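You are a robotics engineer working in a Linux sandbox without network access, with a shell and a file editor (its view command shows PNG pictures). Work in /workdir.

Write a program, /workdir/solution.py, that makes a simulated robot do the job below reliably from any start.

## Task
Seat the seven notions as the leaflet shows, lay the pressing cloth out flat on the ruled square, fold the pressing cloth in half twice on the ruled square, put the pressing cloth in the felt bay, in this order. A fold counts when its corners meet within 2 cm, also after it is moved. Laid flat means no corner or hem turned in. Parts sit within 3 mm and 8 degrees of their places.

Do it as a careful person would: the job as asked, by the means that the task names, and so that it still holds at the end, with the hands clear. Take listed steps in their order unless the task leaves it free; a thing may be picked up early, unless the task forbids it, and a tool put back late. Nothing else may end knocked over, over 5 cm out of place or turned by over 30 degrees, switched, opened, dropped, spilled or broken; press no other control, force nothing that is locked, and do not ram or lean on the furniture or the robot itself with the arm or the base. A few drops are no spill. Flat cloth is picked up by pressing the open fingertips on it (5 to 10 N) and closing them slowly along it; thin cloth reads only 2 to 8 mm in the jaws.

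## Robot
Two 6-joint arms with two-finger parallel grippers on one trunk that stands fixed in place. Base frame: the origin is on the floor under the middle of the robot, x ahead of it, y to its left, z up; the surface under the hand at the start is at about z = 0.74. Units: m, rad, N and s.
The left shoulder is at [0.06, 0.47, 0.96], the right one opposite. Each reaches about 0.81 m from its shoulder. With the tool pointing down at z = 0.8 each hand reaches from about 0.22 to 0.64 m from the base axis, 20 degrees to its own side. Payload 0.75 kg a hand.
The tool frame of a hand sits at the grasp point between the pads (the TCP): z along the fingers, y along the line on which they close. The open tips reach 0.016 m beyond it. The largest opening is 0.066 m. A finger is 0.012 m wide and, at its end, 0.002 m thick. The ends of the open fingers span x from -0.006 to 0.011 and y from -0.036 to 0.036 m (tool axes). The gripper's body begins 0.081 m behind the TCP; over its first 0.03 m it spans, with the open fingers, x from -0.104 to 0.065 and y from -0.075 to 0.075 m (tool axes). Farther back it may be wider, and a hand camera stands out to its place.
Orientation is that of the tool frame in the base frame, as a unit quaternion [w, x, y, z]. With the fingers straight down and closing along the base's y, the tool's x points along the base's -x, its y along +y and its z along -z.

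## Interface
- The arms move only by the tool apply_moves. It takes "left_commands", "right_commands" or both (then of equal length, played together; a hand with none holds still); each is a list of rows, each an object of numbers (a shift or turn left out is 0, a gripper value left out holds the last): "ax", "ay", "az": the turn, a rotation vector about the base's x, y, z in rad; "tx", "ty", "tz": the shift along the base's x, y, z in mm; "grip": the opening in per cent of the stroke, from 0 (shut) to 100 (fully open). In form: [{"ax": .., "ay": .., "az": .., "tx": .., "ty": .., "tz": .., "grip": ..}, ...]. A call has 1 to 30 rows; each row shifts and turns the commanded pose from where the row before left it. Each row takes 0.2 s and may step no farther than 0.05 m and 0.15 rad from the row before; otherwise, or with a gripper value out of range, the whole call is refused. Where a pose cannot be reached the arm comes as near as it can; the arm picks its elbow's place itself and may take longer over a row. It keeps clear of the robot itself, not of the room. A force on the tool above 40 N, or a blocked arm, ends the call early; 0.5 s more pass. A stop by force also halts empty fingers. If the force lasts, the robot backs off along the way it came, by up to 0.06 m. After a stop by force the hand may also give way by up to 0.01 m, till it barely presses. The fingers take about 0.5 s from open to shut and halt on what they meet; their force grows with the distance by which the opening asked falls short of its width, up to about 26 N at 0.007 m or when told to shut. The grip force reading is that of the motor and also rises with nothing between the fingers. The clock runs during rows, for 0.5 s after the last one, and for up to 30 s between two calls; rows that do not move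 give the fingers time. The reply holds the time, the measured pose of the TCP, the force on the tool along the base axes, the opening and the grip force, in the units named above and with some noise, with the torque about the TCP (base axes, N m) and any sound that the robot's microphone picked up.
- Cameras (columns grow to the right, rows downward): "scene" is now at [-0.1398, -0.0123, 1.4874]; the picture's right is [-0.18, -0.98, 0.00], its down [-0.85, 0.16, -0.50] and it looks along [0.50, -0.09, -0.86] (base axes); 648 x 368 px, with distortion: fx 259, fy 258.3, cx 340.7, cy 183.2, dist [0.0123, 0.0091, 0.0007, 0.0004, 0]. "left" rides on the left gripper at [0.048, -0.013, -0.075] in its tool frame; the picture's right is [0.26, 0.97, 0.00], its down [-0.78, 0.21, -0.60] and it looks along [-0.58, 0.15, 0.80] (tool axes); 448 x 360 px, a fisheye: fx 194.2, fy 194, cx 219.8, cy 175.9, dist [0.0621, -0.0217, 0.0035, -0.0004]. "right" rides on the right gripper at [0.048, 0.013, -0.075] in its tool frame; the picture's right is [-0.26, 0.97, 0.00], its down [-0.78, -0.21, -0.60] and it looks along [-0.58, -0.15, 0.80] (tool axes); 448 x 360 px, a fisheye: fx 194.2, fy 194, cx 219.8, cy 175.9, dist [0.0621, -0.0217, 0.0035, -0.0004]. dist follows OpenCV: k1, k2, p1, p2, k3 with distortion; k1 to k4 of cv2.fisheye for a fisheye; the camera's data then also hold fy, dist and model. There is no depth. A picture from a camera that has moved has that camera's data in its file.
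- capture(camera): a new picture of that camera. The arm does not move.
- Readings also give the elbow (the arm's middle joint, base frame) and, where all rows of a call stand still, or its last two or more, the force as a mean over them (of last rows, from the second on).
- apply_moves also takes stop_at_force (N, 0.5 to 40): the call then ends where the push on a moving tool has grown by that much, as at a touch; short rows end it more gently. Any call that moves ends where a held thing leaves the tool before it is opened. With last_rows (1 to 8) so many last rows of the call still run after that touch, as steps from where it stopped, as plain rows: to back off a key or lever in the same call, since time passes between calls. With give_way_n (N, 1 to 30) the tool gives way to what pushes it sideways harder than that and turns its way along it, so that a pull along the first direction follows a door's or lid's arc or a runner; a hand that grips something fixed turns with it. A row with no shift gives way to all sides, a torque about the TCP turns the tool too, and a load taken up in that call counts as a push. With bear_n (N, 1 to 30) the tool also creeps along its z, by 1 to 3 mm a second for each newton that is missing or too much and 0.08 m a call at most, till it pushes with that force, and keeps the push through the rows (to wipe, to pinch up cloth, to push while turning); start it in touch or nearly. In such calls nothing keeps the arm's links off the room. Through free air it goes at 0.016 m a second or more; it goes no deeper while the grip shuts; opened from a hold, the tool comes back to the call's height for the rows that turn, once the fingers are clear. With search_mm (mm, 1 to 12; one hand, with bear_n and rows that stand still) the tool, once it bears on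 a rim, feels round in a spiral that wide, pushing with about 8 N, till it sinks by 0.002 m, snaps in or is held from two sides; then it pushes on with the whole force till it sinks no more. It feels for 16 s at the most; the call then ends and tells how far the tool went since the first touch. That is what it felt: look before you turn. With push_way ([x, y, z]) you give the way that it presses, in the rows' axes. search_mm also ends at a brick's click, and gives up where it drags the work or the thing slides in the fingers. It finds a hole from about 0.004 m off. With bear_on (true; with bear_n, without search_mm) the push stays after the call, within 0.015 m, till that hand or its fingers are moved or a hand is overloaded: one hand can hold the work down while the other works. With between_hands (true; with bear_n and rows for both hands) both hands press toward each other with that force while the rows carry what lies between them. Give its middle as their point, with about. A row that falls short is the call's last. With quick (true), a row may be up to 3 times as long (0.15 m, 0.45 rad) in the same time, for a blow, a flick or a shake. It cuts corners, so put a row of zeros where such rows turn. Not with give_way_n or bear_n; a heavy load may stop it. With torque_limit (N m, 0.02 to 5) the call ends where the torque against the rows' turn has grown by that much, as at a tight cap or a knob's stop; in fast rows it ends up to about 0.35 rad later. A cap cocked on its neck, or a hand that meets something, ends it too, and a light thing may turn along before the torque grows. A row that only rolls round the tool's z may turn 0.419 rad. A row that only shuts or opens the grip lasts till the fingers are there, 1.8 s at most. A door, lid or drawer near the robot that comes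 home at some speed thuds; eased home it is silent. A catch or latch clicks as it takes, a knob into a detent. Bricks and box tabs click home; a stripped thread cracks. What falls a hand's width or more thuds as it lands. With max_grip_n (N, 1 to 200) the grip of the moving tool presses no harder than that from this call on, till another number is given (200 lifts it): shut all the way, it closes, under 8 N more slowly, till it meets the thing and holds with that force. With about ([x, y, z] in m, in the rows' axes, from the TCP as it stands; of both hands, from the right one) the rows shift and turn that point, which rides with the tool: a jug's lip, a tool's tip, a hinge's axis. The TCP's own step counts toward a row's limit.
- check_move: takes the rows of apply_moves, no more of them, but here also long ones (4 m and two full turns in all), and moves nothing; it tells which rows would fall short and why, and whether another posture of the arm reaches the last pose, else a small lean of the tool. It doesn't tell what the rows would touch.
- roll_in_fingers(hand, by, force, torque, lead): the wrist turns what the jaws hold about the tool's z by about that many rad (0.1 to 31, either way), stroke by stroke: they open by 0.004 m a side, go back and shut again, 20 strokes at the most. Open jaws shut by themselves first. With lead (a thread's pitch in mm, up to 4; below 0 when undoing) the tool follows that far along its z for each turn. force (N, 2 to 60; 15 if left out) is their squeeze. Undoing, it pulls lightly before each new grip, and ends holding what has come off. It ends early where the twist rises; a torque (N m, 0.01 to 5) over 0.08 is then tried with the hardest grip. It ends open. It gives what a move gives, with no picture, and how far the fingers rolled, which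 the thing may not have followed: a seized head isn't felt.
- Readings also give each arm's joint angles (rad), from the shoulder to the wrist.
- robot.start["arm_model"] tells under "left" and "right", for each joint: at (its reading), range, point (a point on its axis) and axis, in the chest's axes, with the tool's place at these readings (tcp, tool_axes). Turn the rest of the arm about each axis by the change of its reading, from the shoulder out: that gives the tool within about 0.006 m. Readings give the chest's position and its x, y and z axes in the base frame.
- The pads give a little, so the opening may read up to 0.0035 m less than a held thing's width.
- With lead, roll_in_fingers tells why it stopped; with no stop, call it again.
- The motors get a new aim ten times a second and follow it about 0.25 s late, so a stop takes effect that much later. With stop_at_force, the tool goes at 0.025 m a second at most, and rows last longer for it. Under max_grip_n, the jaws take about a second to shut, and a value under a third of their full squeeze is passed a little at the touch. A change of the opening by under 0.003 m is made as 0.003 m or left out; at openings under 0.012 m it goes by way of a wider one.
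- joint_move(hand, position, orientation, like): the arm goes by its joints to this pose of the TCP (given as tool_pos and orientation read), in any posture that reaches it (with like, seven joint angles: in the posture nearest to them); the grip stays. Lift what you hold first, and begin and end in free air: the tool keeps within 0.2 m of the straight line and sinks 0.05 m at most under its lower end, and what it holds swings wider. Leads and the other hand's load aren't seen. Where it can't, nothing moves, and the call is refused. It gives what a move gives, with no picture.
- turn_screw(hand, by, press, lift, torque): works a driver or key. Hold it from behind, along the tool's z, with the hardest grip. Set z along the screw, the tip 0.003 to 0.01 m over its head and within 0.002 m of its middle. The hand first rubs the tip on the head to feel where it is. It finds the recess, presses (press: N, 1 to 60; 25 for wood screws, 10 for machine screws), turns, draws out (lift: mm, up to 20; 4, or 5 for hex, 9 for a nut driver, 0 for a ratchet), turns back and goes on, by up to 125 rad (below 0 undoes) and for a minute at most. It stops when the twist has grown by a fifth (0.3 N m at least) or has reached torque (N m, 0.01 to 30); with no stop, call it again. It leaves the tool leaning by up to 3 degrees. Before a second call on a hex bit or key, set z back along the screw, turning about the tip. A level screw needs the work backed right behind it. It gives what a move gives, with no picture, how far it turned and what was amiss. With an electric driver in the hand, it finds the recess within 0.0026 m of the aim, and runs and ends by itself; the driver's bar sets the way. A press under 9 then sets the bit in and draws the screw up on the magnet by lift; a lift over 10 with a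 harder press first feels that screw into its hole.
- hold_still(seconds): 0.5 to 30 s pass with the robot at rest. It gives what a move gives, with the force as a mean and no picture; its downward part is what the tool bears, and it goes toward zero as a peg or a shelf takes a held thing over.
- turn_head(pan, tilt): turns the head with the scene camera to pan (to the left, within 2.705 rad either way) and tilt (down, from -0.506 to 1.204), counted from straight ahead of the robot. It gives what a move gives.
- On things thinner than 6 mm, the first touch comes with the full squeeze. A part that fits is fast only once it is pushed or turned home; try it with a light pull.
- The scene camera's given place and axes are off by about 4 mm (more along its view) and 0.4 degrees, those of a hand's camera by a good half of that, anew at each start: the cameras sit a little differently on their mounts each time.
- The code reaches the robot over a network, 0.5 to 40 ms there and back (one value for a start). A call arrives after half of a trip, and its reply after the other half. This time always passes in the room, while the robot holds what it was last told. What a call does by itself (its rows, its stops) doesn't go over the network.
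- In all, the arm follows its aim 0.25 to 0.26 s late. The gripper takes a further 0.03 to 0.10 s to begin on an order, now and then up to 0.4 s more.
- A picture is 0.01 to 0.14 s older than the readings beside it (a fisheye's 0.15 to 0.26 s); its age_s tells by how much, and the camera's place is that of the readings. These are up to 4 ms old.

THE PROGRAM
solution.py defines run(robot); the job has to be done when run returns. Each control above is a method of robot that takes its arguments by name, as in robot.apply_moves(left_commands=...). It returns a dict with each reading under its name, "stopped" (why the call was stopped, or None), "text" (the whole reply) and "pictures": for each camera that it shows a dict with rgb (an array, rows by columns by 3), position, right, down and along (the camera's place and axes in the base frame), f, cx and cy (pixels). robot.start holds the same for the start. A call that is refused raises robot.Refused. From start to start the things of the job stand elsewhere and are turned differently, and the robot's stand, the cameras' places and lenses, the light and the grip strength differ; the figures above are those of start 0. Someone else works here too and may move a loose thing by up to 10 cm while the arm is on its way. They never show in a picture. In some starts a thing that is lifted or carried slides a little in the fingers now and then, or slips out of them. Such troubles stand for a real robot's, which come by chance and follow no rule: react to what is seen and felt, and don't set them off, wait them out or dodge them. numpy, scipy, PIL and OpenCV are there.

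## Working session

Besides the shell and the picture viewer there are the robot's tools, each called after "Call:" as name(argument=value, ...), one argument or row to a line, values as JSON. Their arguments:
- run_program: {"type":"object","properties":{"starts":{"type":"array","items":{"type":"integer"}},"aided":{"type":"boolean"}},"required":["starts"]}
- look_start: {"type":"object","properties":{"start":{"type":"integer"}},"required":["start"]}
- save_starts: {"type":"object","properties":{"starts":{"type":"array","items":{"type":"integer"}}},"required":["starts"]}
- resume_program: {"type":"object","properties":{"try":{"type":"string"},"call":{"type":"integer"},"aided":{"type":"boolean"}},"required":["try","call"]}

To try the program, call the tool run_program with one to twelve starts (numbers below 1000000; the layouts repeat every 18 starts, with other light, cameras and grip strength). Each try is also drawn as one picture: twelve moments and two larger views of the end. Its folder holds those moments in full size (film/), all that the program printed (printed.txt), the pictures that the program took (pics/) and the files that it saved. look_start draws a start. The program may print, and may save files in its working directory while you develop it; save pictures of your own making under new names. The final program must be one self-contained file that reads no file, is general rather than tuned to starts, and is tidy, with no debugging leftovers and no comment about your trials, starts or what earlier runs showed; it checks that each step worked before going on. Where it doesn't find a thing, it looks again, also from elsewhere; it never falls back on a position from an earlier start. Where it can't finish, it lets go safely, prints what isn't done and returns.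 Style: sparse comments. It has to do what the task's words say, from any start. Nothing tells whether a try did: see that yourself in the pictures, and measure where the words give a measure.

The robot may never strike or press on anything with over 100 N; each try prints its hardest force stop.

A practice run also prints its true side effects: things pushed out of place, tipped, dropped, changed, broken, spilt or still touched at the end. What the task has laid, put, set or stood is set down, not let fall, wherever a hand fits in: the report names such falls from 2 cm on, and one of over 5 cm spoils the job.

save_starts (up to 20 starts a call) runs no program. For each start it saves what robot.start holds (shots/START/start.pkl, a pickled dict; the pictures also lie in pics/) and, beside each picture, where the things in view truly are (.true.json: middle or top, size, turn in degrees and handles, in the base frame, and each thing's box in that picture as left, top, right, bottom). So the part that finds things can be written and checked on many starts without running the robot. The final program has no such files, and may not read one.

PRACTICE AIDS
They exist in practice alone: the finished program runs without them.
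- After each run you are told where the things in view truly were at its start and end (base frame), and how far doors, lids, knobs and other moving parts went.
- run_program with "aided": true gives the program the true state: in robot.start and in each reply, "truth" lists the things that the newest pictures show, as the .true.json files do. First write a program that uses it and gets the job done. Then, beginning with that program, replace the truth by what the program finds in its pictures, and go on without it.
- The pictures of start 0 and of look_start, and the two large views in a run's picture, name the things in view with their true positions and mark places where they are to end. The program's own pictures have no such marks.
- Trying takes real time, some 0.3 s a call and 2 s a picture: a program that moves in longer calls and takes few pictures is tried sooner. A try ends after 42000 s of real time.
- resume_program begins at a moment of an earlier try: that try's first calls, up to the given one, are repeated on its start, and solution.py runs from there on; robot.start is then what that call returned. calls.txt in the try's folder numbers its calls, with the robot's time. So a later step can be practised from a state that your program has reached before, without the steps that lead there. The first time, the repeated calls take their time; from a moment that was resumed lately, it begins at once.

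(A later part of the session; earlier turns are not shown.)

View /workdir/view/a.png

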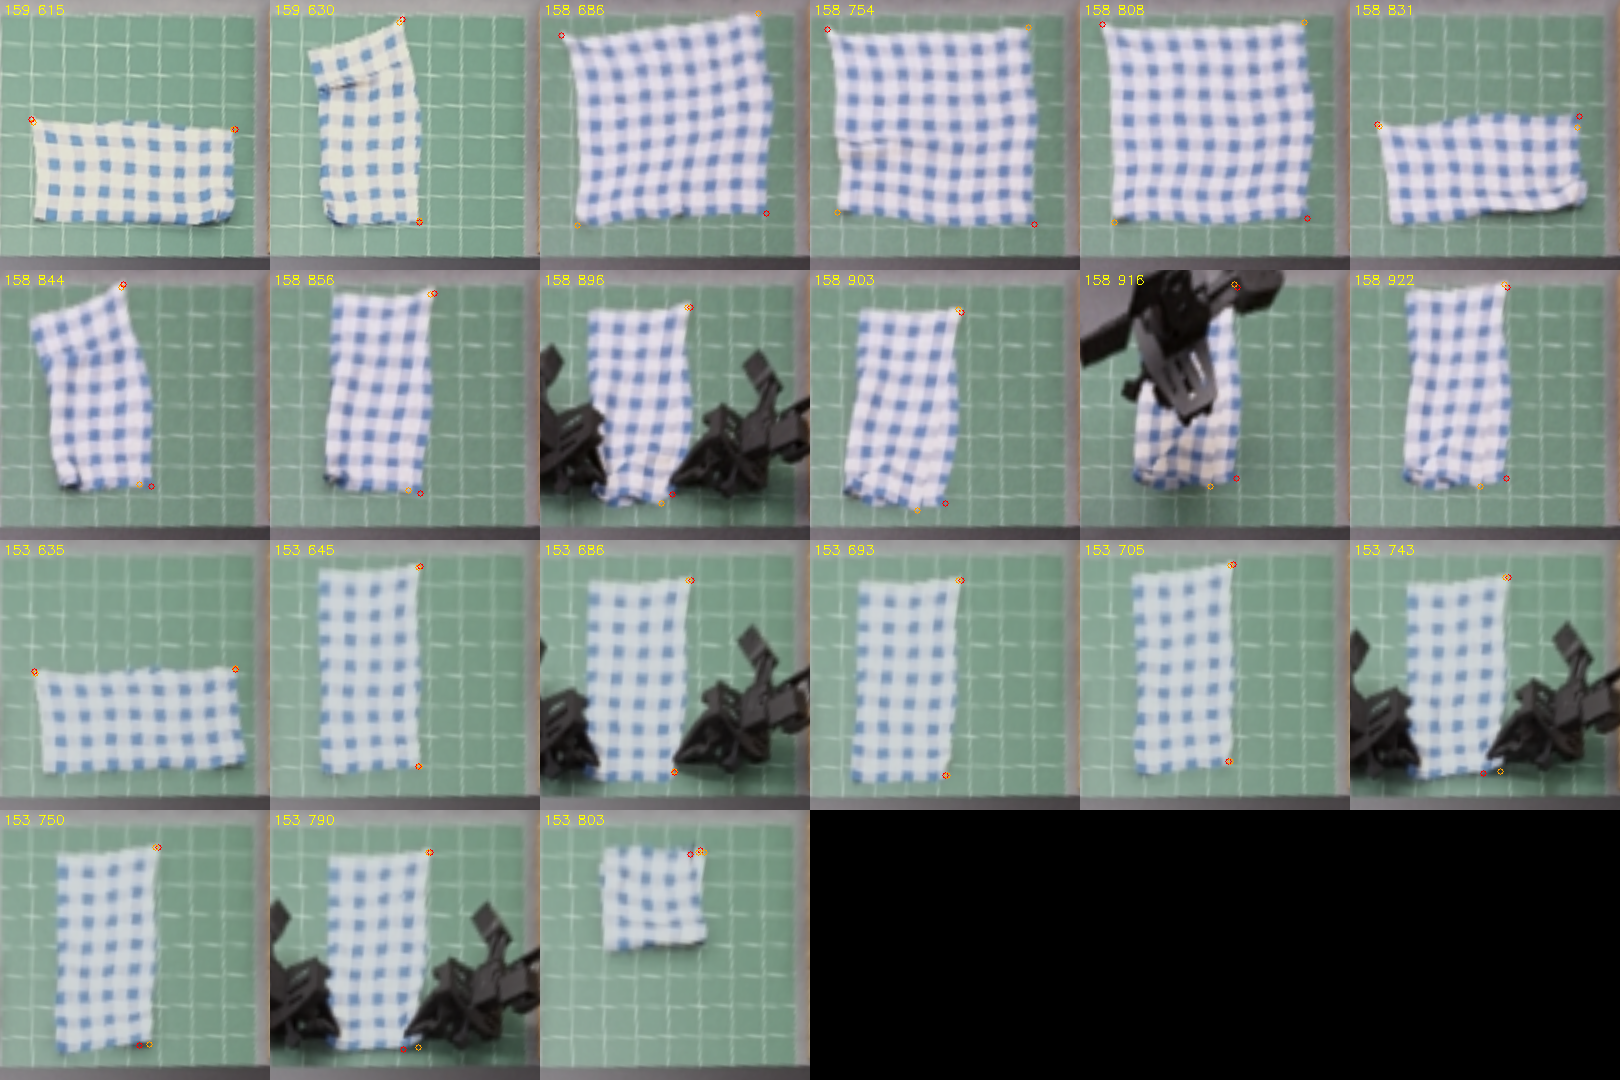

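```bash
cd /workdir && sed -n 612,632p runs/207_start159/calls.txt | cut -c1-220; ./lg.sh 207 159 'call 592' 14; ./lg.sh 207 158 'call 689' 50; cat x.sh; grep -n "BAY" src/*.py | head -5
```

```text
612 944.3 s apply_moves
613 949.3 s apply_moves
614 950.3 s hold_still
615 950.4 s capture
616 955.6 s apply_moves
617 957.8 s apply_moves
618 958.5 s apply_moves
619 959.3 s apply_moves
620 960.0 s apply_moves
621 960.7 s apply_moves
622 962.3 s apply_moves
623 968.5 s apply_moves
624 970.5 s apply_moves
625 972.3 s apply_moves
626 974.6 s apply_moves
627 975.6 s apply_moves
628 981.2 s apply_moves
629 982.2 s hold_still
630 982.2 s capture
631 983.3 s hold_still
632 983.4 s capture
 592 t 902.5 flat
 [[178,127,8],[-115,139,15],[-138,-153,1],[160,-168,1]] top 15 []
 area 0.952 0.98 8 [([-117,144],11),([-134,-149],-1),([160,-164],1),([168,117],-8)]
606 take True [1.9,1.9]
612 first_fold True [30.4,29.6]
 615 t 950.3 f1
 [[22,143,11],[18,139,1],[8,-159,1],[8,-156,2]] top 15 [3,11]
 area 0.486 0.99 10 [([-129,134],3),([-134,-159],15),([4,-156],-1),([18,138],-6)]
 [call 623 stop] None ['left hand out of reach,approached as far as the arm can: row 28 (row 28: joint 2 at its end (1 is at the shoulder); short by 0.005 m and 0.035 rad
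 630 t 982.2 turn
 [[170,-7,10],[166,-3,1],[-130,-32,1],[-127,-32,2]] top 17 [3,10]
 area 0.458 0.99 10 [([-137,110],14),([-127,-29],0),([166,-8],-5),([121,124],-7)]
638 shift_cloth None [0.0,0.0]
641 choose_pair ([([-128,-89],(0,1),0.37),([177,-82],(0,0),0.58)],([-0.03, 0.06, 0. ])) [0.0,0.0]
 689 t 1068.6 flat
 [[147,157,10],[-135,133,13],[-117,-146,1],[180,-135,1]] top 13 []
 area 0.935 0.91 14 [([-145,143],18),([-114,-144],0),([184,-150],13),([144,148],-8)]
692 choose_pair ([([-133,140],(1,0),0.56),([-119,-147],(1,1),0.32)],([0.,0.,0.])) [65.9,0.0]
704 pinch left [-118. 108. 0.] yaw -5 lean 0 drift [ 0. -2. 22.] w 0.0022 True
714 pinch right [-114. -119. 0.] yaw 45 lean 0 drift [ 1. 1. 20.] w 0.0016 True
714 take_two_corners True [2.2,1.6]
719 lay_out True [2.4,1.6]
 diags seen [439,431] true [420. 403.] [288. 288. 290. 297.]
741 square_up True [0.0,0.0]
 diags seen [414,408] true [421. 394.] [271. 291. 292. 298.]
751 square_up True [0.0,0.0]
 diags seen [412,390] true [421. 394.] [271. 291. 292. 298.]
754 square_up False [0.0,0.0]
 754 t 1207.9 flat
 [[155,164,9],[-116,148,11],[-133,-143,8],[159,-134,1]] top 17 []
 area 0.95 1.0 4 [([-113,143],-2),([-133,-142],3),([160,-136],2),([151,156],-7)]
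756 choose_pair ([([-113,152],(1,0),0.37),([-133,-145],(1,1),0.36)],([0.,0.,0.])) [0.0,0.0]
766 pinch right [-117. -127. 0.] yaw 47 lean 0 drift [ 4. -2. 20.] w 0.0016 True
778 pinch left [-118. 108. 0.] yaw -1 lean 0 drift [-1. -2. 19.] w 0.0019 True
778 take_two_corners True [1.9,1.6]
783 lay_out True [1.9,1.6]
 diags seen [400,412] true [418. 408.] [294. 286. 290. 299.]
805 square_up True [0.0,0.0]
 diags seen [405,413] true [418. 408.] [294. 286. 290. 299.]
808 square_up False [0.0,0.0]
 808 t 1314.7 flat
 [[163,156,8],[-130,138,13],[-124,-148,10],[166,-143,1]] top 13 []
 area 0.985 0.98 6 [([-128,144],6),([-119,-144],-3),([171,-142],3),([160,150],-9)]
822 take True [1.9,1.9]
828 first_fold True [30.5,30.0]
 831 t 1366.1 f1
 [[15,149,9],[12,145,1],[26,-151,1],[10,-148,3]] top 21 [9,16]
 area 0.5 0.98 7 [([-138,129],6),([-110,-164],11),([26,-142],-5),([10,149],-4)]
 [call 837 stop] None ['left hand out of reach,approached as far as the arm can: row 27 (row 27: joint 2 at its end (1 is at the shoulder); short by 0.01 m and 0.087 rad)
 844 t 1396.1 turn
 [[178,6,8],[173,9,1],[-122,-35,1],[-119,-18,3]] top 23 [9,17]
 area 0.484 0.93 13 [([-134,108],15),([-120,-35],1),([174,10],-4),([128,150],5)]
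 diags seen [310,323] true [298. 293.] [ 5. 295. 17. 295.]
853 square_up True [0.0,0.0]
 856 t 1421.6 turn
 [[165,-54,9],[163,-49,1],[-132,-33,1],[-128,-16,3]] top 23 [9,17]
 area 0.513 0.94 12 [([-129,113],16),([-132,-32],1),([161,-46],-16),([173,98],6)]
 diags seen [332,330] true [298. 293.] [ 5. 295. 17. 295.]
856 square_up False [0.0,0.0]
860 loose_corner [166,-50] [0.0,65.9]
863 loose_corner [-131,-34] [0.0,65.9]
873 pinch_edge True [21.6,22.7]
893 take True [2.4,1.6]
896 landing ([[-120,93,9],[-120,-2,11]],[[132,105],[127,-8]],[[144,-33,9],[144,-29,1],[-133,-7,16],[-147,9,1]]) [2.4,1.6]
#!/bin/bash
cd /workdir; cat common.py $1 > e.py; python3 build.py e.py $2
src/e_tray_sight.py:75:BAY = np.array([0.065, 0.0, 0.0])
src/e_tray_sight.py:76:BAY_SIZE = np.array([0.216, 0.236])
src/e_tray_sight.py:94:        bay = (np.abs((local - BAY)[..., :2]) - BAY_SIZE / 2).max(-1)
src/f_notions.py:13:    x, y = BAY_SIZE / 2
src/f_notions.py:16:    solids = [Solid(tray, BAY + np.r_[low, -BOARD], BAY + np.r_[high, 0.028]) for low, high in walls]
```

```bash
cd /workdir && cat src/b_robot.py
```

```text
JOINTS = [0, 1, 3, 4, 5, 6]
PLAY = np.array([5.0, 10.0, 9.0, 1.0, 2.0, 2.0]) * 1e-3
STIFFNESS = np.array([60.0, 220.0, 250.0, 25.0, 25.0, 10.0])
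# Joint zeros, sag of shoulder and elbow, tool offset, base offset and base yaw.
ARM_SPREAD = np.r_[np.radians([1.5, 1, 1, 4, 3, 3]), 0.01, 0.02, [0.001] * 3, [0.006] * 3, 0.006, 0.006, 0.002, 0.006]
DRAG = 0.45
PAD = np.array([0.003, 0.0, 0.0])
TIP = 0.016
OPENING = 0.066
REACH = 0.575
FINGER_OUTLINE = np.array([[-0.0115, 0.0356, -0.0141], [-0.0009, 0.0326, 0.0153],
                           [0.0089, 0.0329, 0.016], [0.0119, 0.0438, -0.0027]])
BODY = np.array([[[-0.04, -0.075, -0.12], [0.04, 0.075, -0.081]], [[-0.04, -0.04, -0.23], [0.062, 0.04, -0.065]],
                 [[-0.107, -0.035, -0.18], [0, 0.035, -0.095]]])
PLATFORM = Solid(flat_pose(0, 0, 0), [-0.5, -0.8, -0.2], [0.172, 0.8, 0.095])


def finger_points(width, side):
    back, across, outer = lattice(np.r_[0:0.04:0.004, 0.04:0.1:0.01], [0, 0.5, 1], [0, 0.5, 1]).T
    return np.c_[(0.006 + 0.15 * back) * across - (0.004 + 0.36 * back) * (1 - across),
                 side * (width / 2 + outer * np.minimum(0.002 + 0.48 * back, 0.042)), TIP - back]


def hand_points(width):
    """Points on the fingers and on the gripper's body, in the frame of the pads."""
    body = [lattice(*(np.linspace(a, b, n) for a, b, n in zip(*box, (7, 7, 3)))) for box in BODY]
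    return np.concatenate([finger_points(width, side) for side in (1, -1)] + body)


def hand_solids(pose):
    return [Solid(pose, *box) for box in BODY]


def clearance(pose, width, solids):
    points = pose(hand_points(width))
    return min(solid.gap(points) for solid in solids)


def apart(a, b, width):
    return min(clearance(a, width, hand_solids(b)), clearance(b, width, hand_solids(a)))


def tool_axes(yaw, lean=(0.0, 0.0)):
    """Fingers down with the camera looking toward yaw, then leaning so that they point along lean."""
    return turn([lean[1], -lean[0], 0.0]) @ turn(UP * yaw) @ DOWN


def yaw_and_lean(R):
    angle = np.arccos(np.clip(-R[2, 2], -1, 1))
    lean = unit(R[:2, 2]) * angle
    return bearing(-(turn([-lean[1], lean[0], 0.0]) @ R)[:, 0]), lean


class Arm:
    """An arm whose true pose is learnt from its camera; poses are those of the middle of its pads."""

    def __init__(self, name, start):
        model, chest = start["arm_model"][name], np.array(start["chest position"])
        self.name, self.side = name, 1 if name == "left" else -1
        self.zero = np.array(model["at"])[JOINTS]
        self.limits = np.array(model["range"])[JOINTS]
        self.pivots = np.array(model["point"])[JOINTS] + chest
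        self.axes = unit(np.array(model["axis"])[JOINTS])
        u, _, v = np.linalg.svd(np.array(model["tool_axes"]).T)
        self.rest = Pose(np.array(model["tcp"]) + chest, u @ v)
        self.shoulder = self.pivots[1]
        self.errors, self.doubt = np.zeros(len(ARM_SPREAD)), np.diag(ARM_SPREAD ** 2)
        self.mount_error = np.zeros(3)
        self.slack, self.strain = np.zeros(6), np.zeros(6)
        self.read(start)

    def read(self, reply):
        w, x, y, z = reply[self.name + "_orientation"]
        self.reading = Pose(reply[self.name + "_tool_pos"], Rotation.from_quat([x, y, z, w]).as_matrix())
        angles = np.array(reply[self.name + "_joint angles"])[JOINTS]
        self.q = self.solve(self.reading, angles, lambda q: self.nominal(q)[0])
        self.pose = self.true(self.q)
        self.width = reply[self.name + "_grip_width"]
        self.force = np.array(reply[self.name + "_force"])

    def nominal(self, q):
        R, t, axes, pivots = np.eye(3), np.zeros(3), [], []
        for axis, pivot, angle in zip(self.axes, self.pivots, q - self.zero):
            axes.append(R @ axis)
            pivots.append(R @ pivot + t)
            R = R @ turn(axis * angle)
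            t = pivots[-1] - R @ pivot
        pose = Pose(t, R) * self.rest
        return pose, np.vstack([np.cross(axes, pose.p - np.array(pivots)).T, np.array(axes).T])

    def true(self, q, errors=None):
        e = self.errors if errors is None else errors
        bent = q + e[:6]
        bent[1:3] += e[6:8] * self.nominal(q)[1][2, 1:3]
        return Pose(e[14:17], turn(UP * e[17])) * self.nominal(bent)[0] * Pose(e[8:11] + PAD, turn(e[11:14]))

    def solve(self, goal, q, forward=None):
        forward = forward or self.true
        for _ in range(12):
            miss = forward(q).twist_to(goal)
            if length(miss) < 2e-5:
                break
            J = self.nominal(q)[1]
            q = q + np.clip(np.linalg.solve(J.T @ J + 1e-5 * np.eye(6), J.T @ miss), -0.4, 0.4)
        return q

    def learn(self, twist, info):
        slope = np.stack([self.pose.twist_to(self.true(self.q, self.errors + 1e-5 * e)) / 1e-5
                          for e in np.eye(len(self.errors))], 1)
        info = info @ np.linalg.inv(np.eye(6) + np.diag([0.0005 ** 2] * 3 + [0.002 ** 2] * 3) @ info)
        self.doubt = np.linalg.inv(np.linalg.inv(self.doubt) + slope.T @ info @ slope)
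        self.errors = self.errors + self.doubt @ slope.T @ info @ twist
        self.doubt += np.diag((ARM_SPREAD / 50) ** 2)
        self.pose = self.true(self.q)

    def outward(self, p):
        return bearing(np.asarray(p)[:2] - self.shoulder[:2])

    def lean_to_reach(self, p, limit=REACH):
        """The least outward lean with which the pads get to p."""
        way = heading(self.outward(p))
        for angle in np.radians(np.arange(0, 90, 1.0)):
            if length(p - 0.2 * (way * np.sin(angle) - UP * np.cos(angle)) - self.shoulder) < limit:
                break
        return way[:2] * angle

    def over(self, p, yaw=None):
        p = np.array(p, float)
        return Pose(p, tool_axes(self.outward(p) if yaw is None else yaw, self.lean_to_reach(p)))

    def reaches(self, pose, limit=REACH + 0.008):
        return length(pose([0, 0, -0.2]) - self.shoulder) < limit

    def between(self, a, b, part):
        (yaw_a, lean_a), (yaw_b, lean_b) = yaw_and_lean(a.R), yaw_and_lean(b.R)
        yaw_a, yaw_b = (self.outward(p) + wrap(yaw - self.outward(p)) for p, yaw in ((a.p, yaw_a), (b.p, yaw_b)))
        return Pose(a.p + (b.p - a.p) * part, tool_axes(yaw_a + (yaw_b - yaw_a) * part, lean_a + (lean_b - lean_a) * part))

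    def rows(self, poses, loads):
        """Rows through these poses that press down with these loads and allow for friction in the joints and below."""
        rows, q, slack = [], self.q, self.slack
        last = self.nominal(q + slack + self.strain)[0]
        for pose, before, load in zip(poses, poses[:1] + poses, loads):
            ahead = self.solve(pose, q)
            slack = np.clip(slack + np.clip(8 * (ahead - q), -1.2 * PLAY, 1.2 * PLAY), -PLAY, PLAY)
            J = self.nominal(ahead)[1][:3]
            way = (pose.p - before.p) * [1, 1, 0]
            self.strain = load * (DRAG * way / max(length(way), 0.002) - UP) @ J / STIFFNESS
            q, command = ahead, self.nominal(ahead + slack + self.strain)[0]
            step = last.twist_to(command)
            step /= max(1, length(step[:3]) / 0.049, length(step[3:]) / 0.148)
            last = last.nudged(step)
            rows.append(dict(zip(("tx", "ty", "tz", "ax", "ay", "az"), map(float, step * [1e3, 1e3, 1e3, 1, 1, 1]))))
        return rows, q + slack


class Rig:
    def __init__(self, robot):
        self.robot = robot
        self.left, self.right = self.arms = [Arm(name, robot.start) for name in ("left", "right")]
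        self.scene_fix = Pose(np.zeros(3), np.eye(3))
        self.gains = {camera: np.ones(3) for camera in ("scene", "left", "right")}
        self.mat = self.tray = None
        self.fixtures = []
        self.cloth_y, self.free = 0.0, (-1, 1)
        self.folded_side = None

    def take(self, reply):
        for arm in self.arms:
            arm.read(reply)
            if reply["stopped"]:
                arm.slack, arm.strain = np.zeros(6), np.zeros(6)
        self.reply = reply
        return not reply["stopped"] and "out of reach" not in reply["text"]

    def play(self, paths, grips=None, loads=0.0, **options):
        """Runs one pose a row for each arm; False if the call stopped or fell short.

        Cloth that shifts between moving fingers stops a call as if it had been lost, so the rows then go on.
        """
        first, count = 0, len(next(iter(paths.values())))
        while first < count:
            commands, aims = {}, {}
            for arm, poses in paths.items():
                rows, aims[arm] = arm.rows(poses[first:first + 30], np.broadcast_to(loads, count)[first:])
                if grips and arm in grips:
                    for row, width in zip(rows, np.broadcast_to(grips[arm], count)[first:]):
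                        row["grip"] = float(np.clip(100 * width / OPENING, 0, 100))
                commands[arm.name + "_commands"] = rows
            done = self.take(self.robot.apply_moves(**commands, **options))
            for arm, aim in aims.items():
                arm.slack, arm.strain = np.clip(aim - arm.q, -PLAY, PLAY) * done, arm.strain * done
            shifted = grips and re.search(r"row (\d+).*held thing left", self.reply["stopped"] or "")
            if not (done or shifted):
                if "other arm" in self.reply["text"]:
                    self.part()
                return False
            first += 30 if done else int(shifted[1])
        return True

    def part(self):
        """Frees hands that are in each other's way."""
        x, y, _ = 8 * unit(at_height(self.left.pose([0, 0, -0.12]) - self.right.pose([0, 0, -0.12]), 0))
        self.take(self.robot.apply_moves(**{arm.name + "_commands": [{"tx": float(arm.side * x), "ty": float(arm.side * y), "tz": 2.0}] * 3
                                            for arm in self.arms}))

    def move(self, routes, step=0.03, grips=None, **options):
        """Takes the arms together along lists of waypoints, easing in and out."""
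        routes = {arm: [arm.pose] + (route if isinstance(route, list) else [route]) for arm, route in routes.items()}
        legs = []
        for i in range(len(next(iter(routes.values()))) - 1):
            size = 1e-4
            for arm, route in routes.items():
                swing = 4 * length(route[i].twist_to(arm.between(route[i], route[i + 1], 0.25))[3:])
                size = max(size, length(route[i + 1].p - route[i].p) / step, swing / min(0.11, 8 * step))
            legs.append(size)
        marks = np.r_[0, np.cumsum(legs)]
        speeds = np.ones(int(np.ceil(marks[-1])))
        if marks[-1] * step > 0.012 and step > 0.006:
            speeds = np.r_[0.4, speeds, 0.5, 0.2, 0.05]
        places = np.interp(np.cumsum(speeds) / speeds.sum() * marks[-1], marks, np.arange(len(marks)))
        paths = {arm: [arm.between(route[i], route[i + 1], t - i) for t in places for i in [min(int(t), len(legs) - 1)]]
                 for arm, route in routes.items()}
        return self.play(paths, grips, **options)

    def settle(self, goals, within=0.0015, tries=4):
        for _ in range(tries):
            misses = {arm: arm.pose.twist_to(goal) for arm, goal in goals.items()}
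            off = {arm: goals[arm] for arm, miss in misses.items() if length(miss[:3]) > within or length(miss[3:]) > 0.015}
            if not off:
                return True
            if not self.move(off, step=0.01):
                return False
        return False

    def go(self, arm, route, step=0.03, width=None, within=0.004):
        route = route if isinstance(route, list) else [route]
        done = self.move({arm: route}, step, None if width is None else {arm: width})
        if done:
            self.settle({arm: route[-1]}, within)
        return done

    def grip(self, widths, rows=1, **options):
        """Takes the fingers to these openings, evenly over the rows."""
        commands = {arm.name + "_commands": [{"grip": float(np.clip(100 * w / OPENING, 0, 100))}
                                             for w in np.linspace(arm.width, width, rows + 1)[1:]]
                    for arm, width in widths.items()}
        return self.take(self.robot.apply_moves(**commands, **options))

    def let_go(self, arms, width, rows=3):
        for _ in range(3):
            self.grip({arm: width for arm in arms}, rows)
            if all(arm.width > width - 0.004 for arm in arms):
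                return

    def pause(self, seconds=0.5):
        self.take(self.robot.hold_still(seconds=seconds))

    def look(self, arm):
        self.pause()
        view = View(self.robot.capture(camera=arm.name)["pictures"][arm.name], self.gains[arm.name])
        view.mount = (arm.reading.inverse() * view.pose).shifted(-PAD - arm.mount_error)
        view.opening = arm.width
        return view.placed(arm.pose * view.mount)

    def scene(self):
        view = View(self.robot.capture(camera="scene")["pictures"]["scene"], self.gains["scene"])
        return view.placed(self.scene_fix * view.pose)

    def park(self, *arms):
        rests = {arm: arm.over([0.33, arm.side * 0.5, 1.02], 0.0) for arm in arms}
        routes = {arm: [arm.pose.shifted(UP * np.clip(0.9 - arm.pose.p[2], 0, 0.2)), rest]
                  for arm, rest in rests.items() if length(rest.p - arm.pose.p) > 0.03}
        if routes:
            self.move(routes, step=0.035)
        for arm in routes:
            q = arm.solve(rests[arm], arm.zero)
            if np.abs(q - arm.q).max() > 0.5 and arm.pose.p[2] > 0.88:
                self.unwind(arm, q)

    def unwind(self, arm, q):
        """Takes an arm that has got into another posture back to these joint angles."""
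        pose = arm.nominal(q)[0]
        with contextlib.suppress(self.robot.Refused):
            self.take(self.robot.joint_move(hand=arm.name, position=pose.p.tolist(), like=np.insert(q, 2, 0).tolist(),
                                            orientation=np.roll(Rotation.from_matrix(pose.R).as_quat(), 1).tolist()))

    def make_way(self, arm):
        self.park(*(other for other in self.arms if other is not arm))


def tip_of(arm):
    return arm.pose([0, 0, TIP])


def fingers_offset(view):
    """How far the open fingers lie from where the camera's given mount puts them."""
    curves = []
    for side in (1, -1):
        corners = FINGER_OUTLINE * [1, side, 1] - PAD
        for a, b, count in zip(corners, corners[1:], (14, 6, 14)):
            ends = [a + (b - a) * 0.15, b - (b - a) * 0.15]
            curves.append(segment(*ends[::-side], count))
    points, along = joined(curves)
    view, grey = view.placed(view.mount), view.rgb.mean(-1) / 255
    fit = Fit(lambda x: (view.project(points + x), view.project(points + x + 1e-4 * along)),
              lambda uv: rise(sample(grey, uv)), [0.003] * 3, [12, 8, 4, 2], least=0.08)
    return fit.x if fit.good.mean() > 0.7 else None
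```

```bash
cd /workdir && cat dev.py | head -40; grep -h "stop\]" runs/20[27]_start*/log.txt runs/198_start*/log.txt | sed 's/\[call [0-9]* stop\]//; s/[0-9.]\+/N/g' | cut -c1-110 | sort | uniq -c | sort -rn | head; cat > t_r.py <<'E'
from dev import *
import pickle
for s in (158,159,153,160,148):
    v=[v for v in views(f'207_start{s}') if not v.fisheye][-1]; print(s,v.mat.p.round(3))
st=pickle.load(open('shots/0/start.pkl','rb')); L=Arm('left',st); print(L.limits.round(2),L.shoulder)
for x in (0.5,0.55,0.58,0.6,0.62):
  for y in (-0.06,-0.1,-0.14):
    p=np.array([x,y,TABLE]); P=fingertip(L,p); q=L.solve(P,L.solve(L.over([0.45,0.1,0.9]),L.zero)); print(x,y,'lean',length(yaw_and_lean(P.R)[1]).round(2),q.round(2))
E
python3 t_r.py
```

```text
import glob, pickle, json, sys
def source(parts=None):
    return "\n\n".join(open(f).read() for f in sorted(glob.glob('/workdir/src/*.py')) if parts is None or f.split('/')[-1][0] in parts)
exec(compile(source(),'merged','exec'))
open('/workdir/view/merged.py','w').write(source())
from mont import montage
np.set_printoptions(precision=4,suppress=True,linewidth=170)
def loadpic(f):
    p=json.load(open(f[:-4]+'.json')); p['rgb']=cv2.imread(f)[:,:,::-1].copy(); return p
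def show(f,rgb): cv2.imwrite('/workdir/view/'+f+'.png',np.ascontiguousarray(np.clip(rgb,0,255).astype(np.uint8)[:,:,::-1]))
def truth(s):
    t={}
    for c in ['scene','left','right']:
        for th in json.load(open(f'/workdir/shots/{s}/pics/000_{c}.true.json'))['things']: t[th['name']]=th
    return t
def shot(s): return pickle.load(open(f'/workdir/shots/{s}/start.pkl','rb'))
def qR(q): return Rotation.from_quat([q[1],q[2],q[3],q[0]]).as_matrix()
def big(rgb,S): return cv2.resize(np.clip(rgb,0,255).astype(np.uint8),None,fx=S,fy=S,interpolation=cv2.INTER_CUBIC)
def dots(im,uv,S,col=(255,0,0),r=1):
    for u in np.reshape(uv,(-1,2)):
        if np.all(abs(u)<5000): cv2.circle(im,tuple((((u+0.5)*S-0.5)*16).astype(int)),int(r*16),col,-1,cv2.LINE_AA,4)
def views(run):
    L,S=pickle.load(open((glob.glob(f'/workdir/runs/{run}/log.pkl')+glob.glob(f'/workdir/runs/{run}*/log.pkl'))[0],'rb')); out=[]
    for d in L:
        v=View.__new__(View); v.opening=OPENING; v.rgb=cv2.imdecode(np.frombuffer(d['jpg'],np.uint8),1).astype(np.float32)/d.get('scale',1); v.pose=Pose(d['p'],d['R'])
        for k in d:
            if k not in ('p','R','jpg'): setattr(v,k,d[k])
        if 'mount' in d: v.mount=Pose(*d['mount'])
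        v.mat=Pose(*d['mat']) if d.get('mat') else Pose(*S[max(S)]['mat']) if S else None
        out.append(v)
    return out
def topview(v,xs,ys,cell,z=TABLE): return Plan(xs,ys,cell,z).draw(v)[::-1,::-1].copy()
def label(im,t):
    im=np.ascontiguousarray(np.clip(im,0,255).astype(np.uint8)); cv2.putText(im,str(t),(3,14),0,0.45,(255,255,0),1); return im
def upright(v): return v.rgb[::-1,::-1] if v.fisheye else v.rgb
def zoom(v,c,half=0.04,n=240):
    z=unit(c-v.pose.p); x=unit(np.cross(z,UP)); y=np.cross(z,x)
    g=np.linspace(-half,half,n); pts=c+g[None,:,None]*x+g[:,None,None]*y
    return np.clip(cv2.remap(v.rgb,v.project(pts).astype(np.float32),None,cv2.INTER_CUBIC),0,255).astype(np.uint8), pts
def tpos(v,n,key='centre'): return np.array(v.truth[n][key])+v.mat.p-v.truth['ruled square']['top']
     24     None ['left hand out of reach, approached as far as the arm can: row N (row N: joint N at its end (N is at
     17     None ['left hand out of reach, approached as far as the arm can: row N (row N: joint N, N at its end (N is
     14     None ["right hand out of reach, approached as far as the arm can: row N (row N: the arm would meet the rob
     13     stopped in row N (right hand): the held thing left the tool; the commanded pose is now the measured one []
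     12     stopped in row N (left hand): the held thing left the tool; the commanded pose is now the measured one []
      4     stopped in row N (left hand): the force on the tool changed by as much as was asked; the commanded pose no
      3     None ['left hand out of reach, approached as far as the arm can: row N (row N: the arm is stretched; short
      3     None ["right hand out of reach, approached as far as the arm can: row N (row N: the arm can't take that po
      3     None ["left hand out of reach, approached as far as the arm can: row N (row N: the arm would meet the robo
      2     None ['right hand out of reach, approached as far as the arm can: row N (row N: joint N at its end (N is a
158 [ 0.393 -0.169  0.74 ]
159 [ 0.399 -0.178  0.74 ]
153 [ 0.407 -0.122  0.74 ]
160 [ 0.401 -0.124  0.74 ]
148 [ 0.448 -0.124  0.74 ]
[[-3.05  3.05]
 [-1.82  1.22]
 [ 0.03  3.11]
 [-3.05  3.05]
 [-1.83  2.2 ]
 [-3.05  3.05]] [0.0602 0.47   0.9599]
0.5 -0.06 lean 0.63 [ 0.88  1.09  0.92  0.    0.51 -0.  ]
0.5 -0.1 lean 0.86 [ 0.91  1.13  0.94 -0.    0.21 -0.  ]
0.5 -0.14 lean 1.55 [ 0.95  1.43  0.84  0.   -0.67 -0.  ]
0.55 -0.06 lean 0.87 [ 0.82  1.14  0.94 -0.    0.19 -0.  ]
0.55 -0.1 lean 1.55 [ 0.86  1.42  0.84  0.   -0.68 -0.  ]
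0.55 -0.14 lean 1.55 [ 0.89  1.63  0.38  0.   -0.43 -0.  ]
0.58 -0.06 lean 1.12 [ 0.8   1.21  0.96  0.   -0.14 -0.  ]
0.58 -0.1 lean 1.55 [ 0.83  1.53  0.61  0.   -0.55 -0.  ]
0.58 -0.14 lean 1.55 [ 0.87  1.67  0.3   0.   -0.38 -0.  ]
0.6 -0.06 lean 1.55 [ 0.78  1.45  0.79  0.   -0.65 -0.  ]
0.6 -0.1 lean 1.55 [ 0.81  1.71  0.22  0.   -0.34 -0.  ]
0.6 -0.14 lean 1.55 [ 0.85  1.39  0.45 -0.03 -0.66  0.03]
0.62 -0.06 lean 1.55 [ 0.76  1.52  0.62  0.   -0.55 -0.  ]
0.62 -0.1 lean 1.55 [ 0.79  1.95 -0.28  0.01 -0.09 -0.01]
0.62 -0.14 lean 1.55 [ 0.83  2.07 -0.17 -1.38  0.13  1.35]
```

```bash
cd /workdir && for f in runs/20[27]_start*/log.txt; do awk -v f=$(echo $f | cut -d/ -f2) '/^== call/{m=$6} /stop\].*out of reach/{s=$0; sub(/.*call /,"",s); sub(/ stop.*\[.(left|right)/," "(index($0,"left hand")?"L":"R"),s); sub(/hand out of reach, approached as far as the arm can:/,"",s); gsub(/\(1 is at the shoulder\)/,"",s); print f, "after", m, substr(s,1,105)}' $f; done | head -50; grep -n "cloth_y" src/f_notions.py; sed -n '/^def make_room/,$p' src/f_notions.py
```

```text
202_start144 after flat 612 R  row 1 (row 1: the arm would meet the robot's body; short by 0.004 m and 0.017 rad)"]
202_start144 after flat 614 R  row 1 (row 1: the arm would meet the robot's body; short by 0.008 m and 0.0 rad)"]
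202_start147 after f1 608 L  row 27 (row 27: joint 2 at its end ; short by 0.005 m and 0.035 rad)']
202_start147 after f2 671 L  row 9 (row 9: joint 4 at its end ; short by 0.007 m and 0.087 rad)']
202_start147 after f2 674 L  row 1 (row 1: joint 2 at its end ; short by 0.009 m and 0.017 rad)']
202_start147 after f2 675 L  row 1 (row 1: joint 2 at its end ; short by 0.013 m and 0.14 rad)']
202_start147 after f2 677 R  row 5 (row 5: joint 6 at its end ; short by 0.003 m and 0.07 rad)']
202_start147 after f2 679 L  row 8 (row 8: joint 4 at its end ; short by 0.01 m and 0.052 rad)']
202_start147 after f2 682 L  row 3 (row 3: joint 4 at its end ; short by 0.027 m and 0.105 rad)']
202_start147 after f2 685 L  row 3 (row 3: joint 4 at its end ; short by 0.027 m and 0.105 rad)']
202_start147 after f2 692 L  row 6 (row 6: joint 4 at its end ; short by 0.025 m and 0.105 rad)']
202_start147 after f2 695 L  row 3 (row 3: joint 4 at its end ; short by 0.025 m and 0.105 rad)']
202_start147 after f2 702 L  row 6 (row 6: joint 4 at its end ; short by 0.026 m and 0.105 rad)']
202_start147 after f2 717 L  row 5 (row 5: joint 4 at its end ; short by 0.009 m and 0.035 rad)']
202_start147 after f2 731 L  row 6 (row 6: joint 4 at its end ; short by 0.008 m and 0.105 rad)']
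202_start147 after hang 736 L  row 8 (row 8: joint 4 at its end ; short by 0.023 m and 0.052 rad)']
202_start147 after hang 739 L  row 5 (row 5: joint 4 at its end ; short by 0.012 m and 0.052 rad)']
202_start147 after hang 746 L  row 8 (row 8: joint 4 at its end ; short by 0.034 m and 0.07 rad)']
202_start147 after hang 767 L  row 9 (row 9: joint 4 at its end ; short by 0.031 m and 0.07 rad)']
202_start147 after hang 770 L  row 9 (row 9: joint 4 at its end ; short by 0.012 m and 0.052 rad)']
202_start147 after hang 777 L  row 9 (row 9: joint 4, 6 at its end ; short by 0.01 m and 0.035 rad)']
202_start147 after hang 780 L  row 3 (row 3: joint 4, 6 at its end ; short by 0.019 m and 0.052 rad)']
202_start147 after hang 787 L  row 6 (row 6: joint 4, 6 at its end ; short by 0.008 m and 0.017 rad)']
202_start147 after hang 805 L  row 17 (row 17: joint 4, 6 at its end ; short by 0.031 m and 0.07 rad)']
202_start147 after hang 808 L  row 2 (row 2: joint 4, 6 at its end ; short by 0.009 m and 0.087 rad)']
202_start147 after hang 811 L  row 1 (row 1: joint 4, 6 at its end ; short by 0.008 m and 0.035 rad)']
202_start147 after hang 812 L  row 2 (row 2: joint 4, 6 at its end ; short by 0.009 m and 0.052 rad)']
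202_start147 after hang 813 L  row 1 (row 1: joint 4, 6 at its end ; short by 0.027 m and 0.14 rad)']
202_start147 after hang 817 L  row 1 (row 1: joint 4, 6 at its end ; short by 0.005 m and 0.035 rad)']
202_start147 after hang 820 L  row 1 (row 1: joint 4, 6 at its end ; short by 0.007 m and 0.035 rad)']
202_start147 after hang 821 L  row 2 (row 2: joint 4, 6 at its end ; short by 0.009 m and 0.07 rad)']
202_start147 after hang 822 L  row 1 (row 1: joint 4, 6 at its end ; short by 0.025 m and 0.14 rad)']
202_start147 after hang 826 L  row 1 (row 1: joint 4, 6 at its end ; short by 0.007 m and 0.035 rad)']
202_start147 after hang 829 L  row 1 (row 1: joint 4, 6 at its end ; short by 0.007 m and 0.035 rad)']
202_start147 after hang 830 L  row 2 (row 2: joint 4, 6 at its end ; short by 0.008 m and 0.07 rad)']
202_start147 after hang 831 L  row 1 (row 1: joint 4, 6 at its end ; short by 0.027 m and 0.14 rad)']
202_start147 after hang 840 L  row 3 (row 3: joint 4, 6 at its end ; short by 0.012 m and 0.0 rad)']
202_start147 after hang 842 L  row 7 (row 7: joint 4 at its end ; short by 0.012 m and 0.052 rad)']
202_start149 after  594 R  row 4 (row 4: the arm can't take that pose from this posture; short by 0.004 m and 0.017 ra"]
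202_start149 after  601 R  row 1 (row 1: the arm would meet the robot's body; short by 0.006 m and 0.017 rad)"]
202_start149 after  604 R  row 1 (row 1: the arm would meet the robot's body; short by 0.011 m and 0.035 rad)"]
202_start149 after  607 R  row 1 (row 1: the arm would meet the robot's body; short by 0.01 m and 0.017 rad)"]
202_start149 after  610 R  row 1 (row 1: the arm would meet the robot's body; short by 0.011 m and 0.035 rad)"]
202_start149 after  611 R  row 1 (row 1: the arm would meet the robot's body; short by 0.009 m and 0.017 rad)"]
202_start149 after  614 R  row 1 (row 1: the arm would meet the robot's body; short by 0.007 m and 0.017 rad)"]
202_start149 after  617 R  row 1 (row 1: the arm would meet the robot's body; short by 0.01 m and 0.035 rad)"]
202_start149 after  620 R  row 1 (row 1: the arm would meet the robot's body; short by 0.01 m and 0.035 rad)"]
202_start149 after  623 R  row 1 (row 1: the arm would meet the robot's body; short by 0.01 m and 0.035 rad)"]
202_start149 after  626 R  row 1 (row 1: the arm would meet the robot's body; short by 0.01 m and 0.035 rad)"]
202_start149 after  627 R  row 1 (row 1: the arm would meet the robot's body; short by 0.009 m and 0.017 rad)"]
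396:    rig.cloth_y = np.clip(np.clip(0, min(right + 0.18, middle), max(left - 0.175, middle)), -0.02, 0.035)
def make_room(rig, notions):
    """Notes where the two trays stand, and moves the cloth's place aside if one is on the ruled square."""
    left = pink_tray_edge(survey(rig).view, rig.mat)
    right = rig.mat.local(rig.tray(lattice([-0.18, 0.18], [0.125], [0])))[:, 1].max()
    rig.fixtures = tray_solids(rig.tray, notions) + [Solid(rig.mat, [-0.22, left, 0], [0.05, left + 0.26, 0.013])]
    rig.free, middle = (right + 0.01, left - 0.008), (left + right) / 2
    rig.cloth_y = np.clip(np.clip(0, min(right + 0.18, middle), max(left - 0.175, middle)), -0.02, 0.035)
```

```bash
cd /workdir && cat common.py | cut -c1-220; cat build.py
```

```text
BRIEF2=[]
import sys
_scene=Rig.scene; _lom=look_on_mat
def _tag(): 
    f=sys._getframe(2)
    f=f.f_back if f.f_code.co_name=='close_map' else f
    return f.f_code.co_name+'<'+f.f_back.f_code.co_name
def _s(rig):
    v=_scene(rig); keep('scene '+_tag(),v); return v
Rig.scene=_s
def look_on_mat(rig,arm):
    v=_lom(rig,arm); keep(arm.name[0].upper()+' '+_tag(),v,sure=v.sure); return v
def DEV(tag,cams=''):
    keep(tag,_scene(RIG)); t=SPY.truth.get('pressing cloth')
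    for a in RIG.arms:
        if a.name[0] in cams: keep(a.name[0].upper()+' '+tag,RIG.look(a))
    if t: print(SPY.n,tag,(1e3*(np.array(t['own_corners'])-SPY.truth['ruled square']['top'])).round().astype(int).tolist(),t['lies_open'],t['top_z'],[a.width for a in RIG.arms])
def resume(robot):
    rig=Rig(robot); k=min(STATES_AT,key=lambda c:abs(c-robot.start['clock'])); restore(rig,STATES_AT[k]); print('state at',k,robot.start['clock']); BRIEF2.append(f"dt {robot.start['clock']-k:.1f}"); _scene(rig)
    return rig,rig.left,rig.right
def begin(robot):
    rig=Rig(robot); L,R=rig.arms
    rig.park(L,R); calibrate_scene(rig); calibrate_arm(rig,R); rig.park(R); calibrate_arm(rig,L); mark(rig,'calibrated')
    return rig,L,R
real_run=run
def run(robot): devrun(robot,body)
_pinch=pinch; PICS=False
def pinch(rig,poses,*a,**k):
    r=_pinch(rig,poses,*a,**k)
    for arm,pose in poses.items():
        y,l=yaw_and_lean(pose.R)
        print(SPY.n,'pinch',arm.name,(1e3*rig.mat.local(pose([0,0,TIP]))).round(),'yaw',round(np.degrees(y)),'lean',round(np.degrees(length(l))),'drift',(1e3*(arm.pose.p-pose.p)).round(),'w',arm.width,r)
        if PICS: keep(arm.name[0].upper()+' pinched',rig.look(arm))
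    return r
def tip_pose(arm,p,yaw=None,margin=0.0):
    lean=arm.lean_to_reach(p+UP*TIP,REACH-margin)
    R=tool_axes(arm.outward(p) if yaw is None else yaw,lean)
    return Pose(p-R@[0.001,0,TIP]+UP*0.005*np.sin(length(lean)),R)
def put(rig,arm,pose,load,width=0.0):
    rig.move({arm:[arm.pose.shifted(UP*np.clip(0.82-arm.pose.p[2],0,1)),pose.shifted(UP*0.06),pose.shifted(UP*0.025)]},0.03,{arm:width})
    rig.settle({arm:pose.shifted(UP*0.025)},0.002,3)
    rig.play({arm:[pose.shifted(UP*z) for z in (0.018,0.01,0.004,0.001,0,0)]},loads=np.array([0,0,0,0,0.5,1])*load)
def closeup(rig,arm,p,tag):
    pose=arm.over(at_height(p,0.82)-0.02*heading(arm.outward(p)))
    rig.go(arm,[arm.pose.shifted(UP*np.clip(0.82-arm.pose.p[2],0,1)),pose],width=OPENING,within=0.01); v=look_on_mat(rig,arm); LOG[-1]['tag']=tag; LOG[-1]['spot']=p
    t=SPY.truth['pressing cloth']; C=(1e3*(np.array(t['own_corners'])-SPY.truth['ruled square']['top'])).round().astype(int)
    print(SPY.n,tag,C[np.argmin(length(C-1e3*rig.mat.local(p)))].tolist(),t['lies_open'])
def wipe(rig,arm,a,b,load,width=0.0,yaw=None):
    put(rig,arm,tip_pose(arm,a,yaw),load,width)
    n=int(length(b-a)/0.006)
    ok=rig.play({arm:[tip_pose(arm,p,yaw) for p in np.linspace(a,b,n)]},loads=load)
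    rig.move({arm:arm.pose.shifted(UP*0.05)},0.02)
def flick(rig,arm,a,out,yaw,load=4):
    put(rig,arm,tip_pose(arm,a,yaw),load,0.014)
    w=np.linspace(0.014,0.066,12)
    rig.play({arm:[tip_pose(arm,a+out*(x-0.014)/2,yaw) for x in w]},{arm:w},loads=load)
    rig.move({arm:arm.pose.shifted(UP*0.05)},0.02)
def own(rig,i=None):
    C=np.array(SPY.truth['pressing cloth']['own_corners'])-SPY.truth['ruled square']['top']+rig.mat.p
    return C if i is None else C[i]
def sides(rig):
    C=own(rig); return (1e3*length((C-np.roll(C,-1,0))[:,:2])).round().tolist()
WATCH=set()
def watch(name,cams=''):
    f=globals()[name]
    def g(*a,**k):
        r=f(*a,**k); DEV('mid '+name,cams)
        print('      tips',[(1e3*RIG.mat.local(tip_of(x))).round().astype(int).tolist() for x in RIG.arms]); return r
    globals()[name]=g
def loud_tips():
    def t(s,c,w):
        r=_tip(s,c,w)
        if s.view.fisheye: print('   tip',None if r is None else (1e3*s.mat.local(r)[:2]).round().tolist(),s.view.sure)
        return r
    ClothMap.tip=t
def gaps(rig):
    C=own(rig); print('gaps',{f'{i}{j}':(round(1e3*length((C[i]-C[j])[:2])),round(1e3*length(C[i]-C[j]))) for i,j in itertools.combinations(range(4),2) if length(C[i]-C[j])<0.12})
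def mm(p): return (1e3*RIG.mat.local(p)).round().astype(int).tolist()
def loud_loads():
    f=Rig.play
    def g(s,paths,grips=None,loads=0.0,**k):
        r=f(s,paths,grips,loads,**k)
        if np.any(loads):
            print('   load',[(a.name[0],mm(P[0]([0,0,TIP])),mm(P[-1]([0,0,TIP])),(1e3*(tip_of(a)-P[-1]([0,0,TIP]))).round(1).tolist(),a.force.tolist()) for a,P in paths.items()])
        return r
    Rig.play=g
def watchm(cls,name,cams=''):
    f=getattr(cls,name)
    def g(*a,**k):
        r=f(*a,**k); DEV('mid '+name,cams)
        print('      tips',[mm(tip_of(x)) for x in RIG.arms],r); return r
    setattr(cls,name,g)
_sq=ClothMap.square_corner
def loud_square():
    def t(s,*a):
        r=_sq(s,*a)
        if s.view.fisheye: print('   square',mm(a[0].p)[:2],None if r is None else (mm(r.p)[:2],mm(r.tip)[:2]),s.view.sure)
        return r
    ClothMap.square_corner=t
def loud_crease(rig,c,tag):
    print('  ',tag,[mm(p)[:2] for p in c.ends.values()],[(int(np.degrees(yaw_and_lean(p.R)[0])),int(np.degrees(length(yaw_and_lean(p.R)[1])))) for p in c.poses.values()])
    hover(rig,c.poses); [look_on_mat(rig,a) for a in rig.arms]
    c.take(); DEV('shut'); c.hang(); DEV('hanging'); keep('held',rig.look(rig.right)); c.lay(); rig.park(*rig.arms); DEV('laid'); gaps(rig); mark(rig,tag)
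def brief(tag):
    v=_scene(RIG); keep(tag,v); C=(1e3*(np.array(SPY.truth['pressing cloth']['own_corners'])-SPY.truth['ruled square']['top'])).round().astype(int)
    print(SPY.n,tag,C.tolist(),'top z',round(1e3*(SPY.truth['pressing cloth']['top_z']-TABLE)),[round(1e3*a.width,1) for a in RIG.arms])
def side_look(rig,p,tag='held side'):
    R=rig.right; Rr=tool_axes(np.pi/2,[0,0.55]); pose=Pose(at_height(p,TABLE+0.02)-[0,0.03,0]-Rr@[0,0,TIP],Rr)
    rig.go(R,[R.pose.shifted(UP*np.clip(0.84-R.pose.p[2],0,1)),pose.shifted(UP*0.06),pose],width=OPENING,within=0.01); keep(tag,rig.look(R))
def tell(tag,sort=False):
    T=(1e3*RIG.mat.local(own(RIG))).round().astype(int); g=[int(length(a-b)) for a,b in itertools.combinations(T,2) if length(a-b)<110]
    BRIEF.append(f"{SPY.n} {tag} {str(T.tolist()).replace(' ','')} top {round(1e3*(SPY.truth['pressing cloth']['top_z']-TABLE))} w {[round(1e3*a.width,1) for a in RIG.arms]} gap {g if len(g)<3 else max(g)}")
def reset_strip(rig,home,ahead):
    L,R=rig.arms; left=np.cross(UP,ahead)
    for _ in range(2):
        T=own(rig); far,near=T[:2],T[2:]
        if far[0]@ahead<near[0]@ahead: far,near=near,far
        if min(length(T[0]-T[3]),length(T[1]-T[2]))>0.294: return
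        f=far[np.argmin(far@ahead)]; n=near[np.argmax(near@ahead)]
        paths={}
        for arm,p,s in ((R,f,1),(L,n,-1)):
            off=-s*0.025*ahead+0.03*left
            paths[arm]=[fingertip(arm,at_height(q,TABLE)) for q in np.linspace(p+off,home+s*0.156*ahead+off,10)]
        hover(rig,{a:p[0] for a,p in paths.items()},0.0); draw_along(rig,paths)
import sys, glob, pickle
src="\n\n".join(open(f).read() for f in sorted(glob.glob('/workdir/src/*.py')))
if len(sys.argv)>1:
    src+="\n\n"+open('/workdir/devhook.py').read()+"\n\n"
    if len(sys.argv)>2:
        A=[pickle.load(open(f,'rb'))[1] for r in sys.argv[2].split(',') for f in glob.glob(f'/workdir/runs/{r}*/log.pkl')]
        src+="STATE="+repr(A[0][max(A[0])])+"\nSTATES_AT="+repr({s['clock']:s for S in A for s in S.values() if 'clock' in s})+"\n"
    src+=open(sys.argv[1]).read()
open('/workdir/solution.py','w').write(src)
compile(src,'solution','exec')
```

```bash
cd /workdir && python3 - <<'E'
from sub import sub
sub('H','''    corners = cloth.sheet()
    centre, goal = middle_of(corners), strip_place(rig).p
    angle = wrap(bearing(rig.mat.R[:, 0]) - bearing(corners[0].p + corners[3].p - corners[1].p - corners[2].p))
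    paths = {}
    for arm, corner, middle in zip(rig.arms, corners, (0.6, 0.2)):
        spot = at_height(corner.p + np.array([0.04, 0.035]) @ corner.hems[::-arm.side], TABLE)
        paths[arm] = [fingertip(arm, centre + (goal - centre) * min(1, 1.6 * t)
                                + turn(UP * angle * t) @ (spot - centre) * (1 + 0.02 * min(1, 4 * t)),
                                arm.outward(spot) + angle * (t - middle)) for t in np.linspace(0, 1, 28)]
    rig.folded_side = rig.mat.R[:, 1]
    return draw_along(rig, paths)
''','''    def moved(spot, t):
        goal = strip_place(rig)([0, min(0.6 * give, 0.025), 0])
        return centre + (goal - centre) * min(1, 1.6 * t) + turn(UP * angle * t) @ (spot - centre) * (1 + 0.02 * min(1, 4 * t))

    corners = cloth.sheet()
    centre = middle_of(corners)
    angle = wrap(bearing(rig.mat.R[:, 0]) - bearing(corners[0].p + corners[3].p - corners[1].p - corners[2].p))
    for give in np.arange(0, 0.07, 0.005):
        spots = [at_height(corner.p + inset @ corner.hems, TABLE) for corner, inset in zip(corners, ([0.035 + give, 0.04], [0.04, 0.035]))]
        if length(rig.left.lean_to_reach(moved(spots[0], 1) + UP * TIP)) < 0.75:
            break
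    rig.folded_side = rig.mat.R[:, 1]
    return draw_along(rig, {arm: [fingertip(arm, moved(spot, t), arm.outward(spot) + angle * (t - middle)) for t in np.linspace(0, 1, 28)]
                            for arm, spot, middle in zip(rig.arms, spots, (0.6, 0.2))})
''')
sub('H','''            pulled[arm] = self.leaning(arm, tip - ahead * min((tip - near[arm]) @ ahead - 0.008, tip[0] - 0.27), self.SHUT_LEAN)
''','''            pulled[arm] = self.leaning(arm, tip + UP * self.RISE - self.PULL * ahead * min((tip - near[arm]) @ ahead - 0.008, tip[0] - 0.27), self.SHUT_LEAN)
''')
sub('H','''    ARCH = 0.024
''','''    ARCH = 0.024
    RISE = 0.0
    PULL = 1.0
''')
sub('H','UP * (0.012 * (1 - t) + 0.088','UP * ((0.012 + self.RISE) * (1 - t) + 0.088')
E
cat > tr.py <<'E'
TR=[]
def offs(tag,full=0,cam=None):
    v=_scene(RIG)
    if 'pressing cloth' not in SPY.truth: return
    C=1e3*RIG.mat.local(own(RIG)); f=lambda d:','.join(str(int(round(x))) for x in d)
    if tag=='arch' or 'ORD' not in LAST:
        o=np.argsort(C[:,0]); n,fa=o[:2],o[2:]; n=n[np.argsort(C[n,2])]; fa=fa[np.argsort(-C[fa,2])]
        LAST['ORD']=[0,1,2,3] if set(n)=={2,3} else [fa[0],fa[1],n[0],n[1]]
    C=C[LAST['ORD']]
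    s=f"{tag} {f(C[2]-C[3])}"+(f" t{f((C[3]-1e3*RIG.mat.local(tip_of(RIG.right)))[:2])} w{round(1e3*RIG.right.width,1)}" if full==1 else '')
    if full==2: s=f"{tag} 1:{f((C[1]-C[0]))} 3:{f((C[3]-C[0]))} 2:{f((C[2]-C[0]))} G{int(round(max(length(a-b) for a,b in itertools.combinations(C,2))))}"
    print(SPY.n,s); TR.append(s)
wrap_fn('raise_end',lambda *a:offs('arch'),Page)
wrap_fn('take',lambda *a:offs('shut',1),Page)
wrap_fn('landing',lambda *a:offs('pull'),Page)
wrap_fn('turn_onto',lambda *a:offs('F2',2),Page)
wrap_fn('find_tray',lambda *a:TR and offs('Q',2))
wrap_fn('take_by_fold',lambda *a:Q.get('held') and offs('held',2))
wrap_fn('lies_in_bay',lambda *a:offs('BAY',2))
if Q.get('taut'): wrap_fn('draw_taut',lambda *a:offs('taut',2))
def body(robot):
    global VAR
    VAR=int(robot.start['pictures']['scene']['rgb'][::7,::7].astype(int).sum())
    try: chain(robot)
    finally:
        BRIEF.append(' | '.join(b for b in BRIEF2 if 'NO' in b or 'turn' in b or 'stowed' in b)); BRIEF.append(' | '.join(TR))
E
cat e70.py tr.py > e76.py
./p.sh e76.py '' 'Q=dict(cloth=1,rounds=1,do="Page.PULL,Page.RISE=[(0,0),(0.7,0.02)][VAR%2]; TR.append(str((Page.PULL,Page.RISE)))")'
```

```text
(no output)
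```

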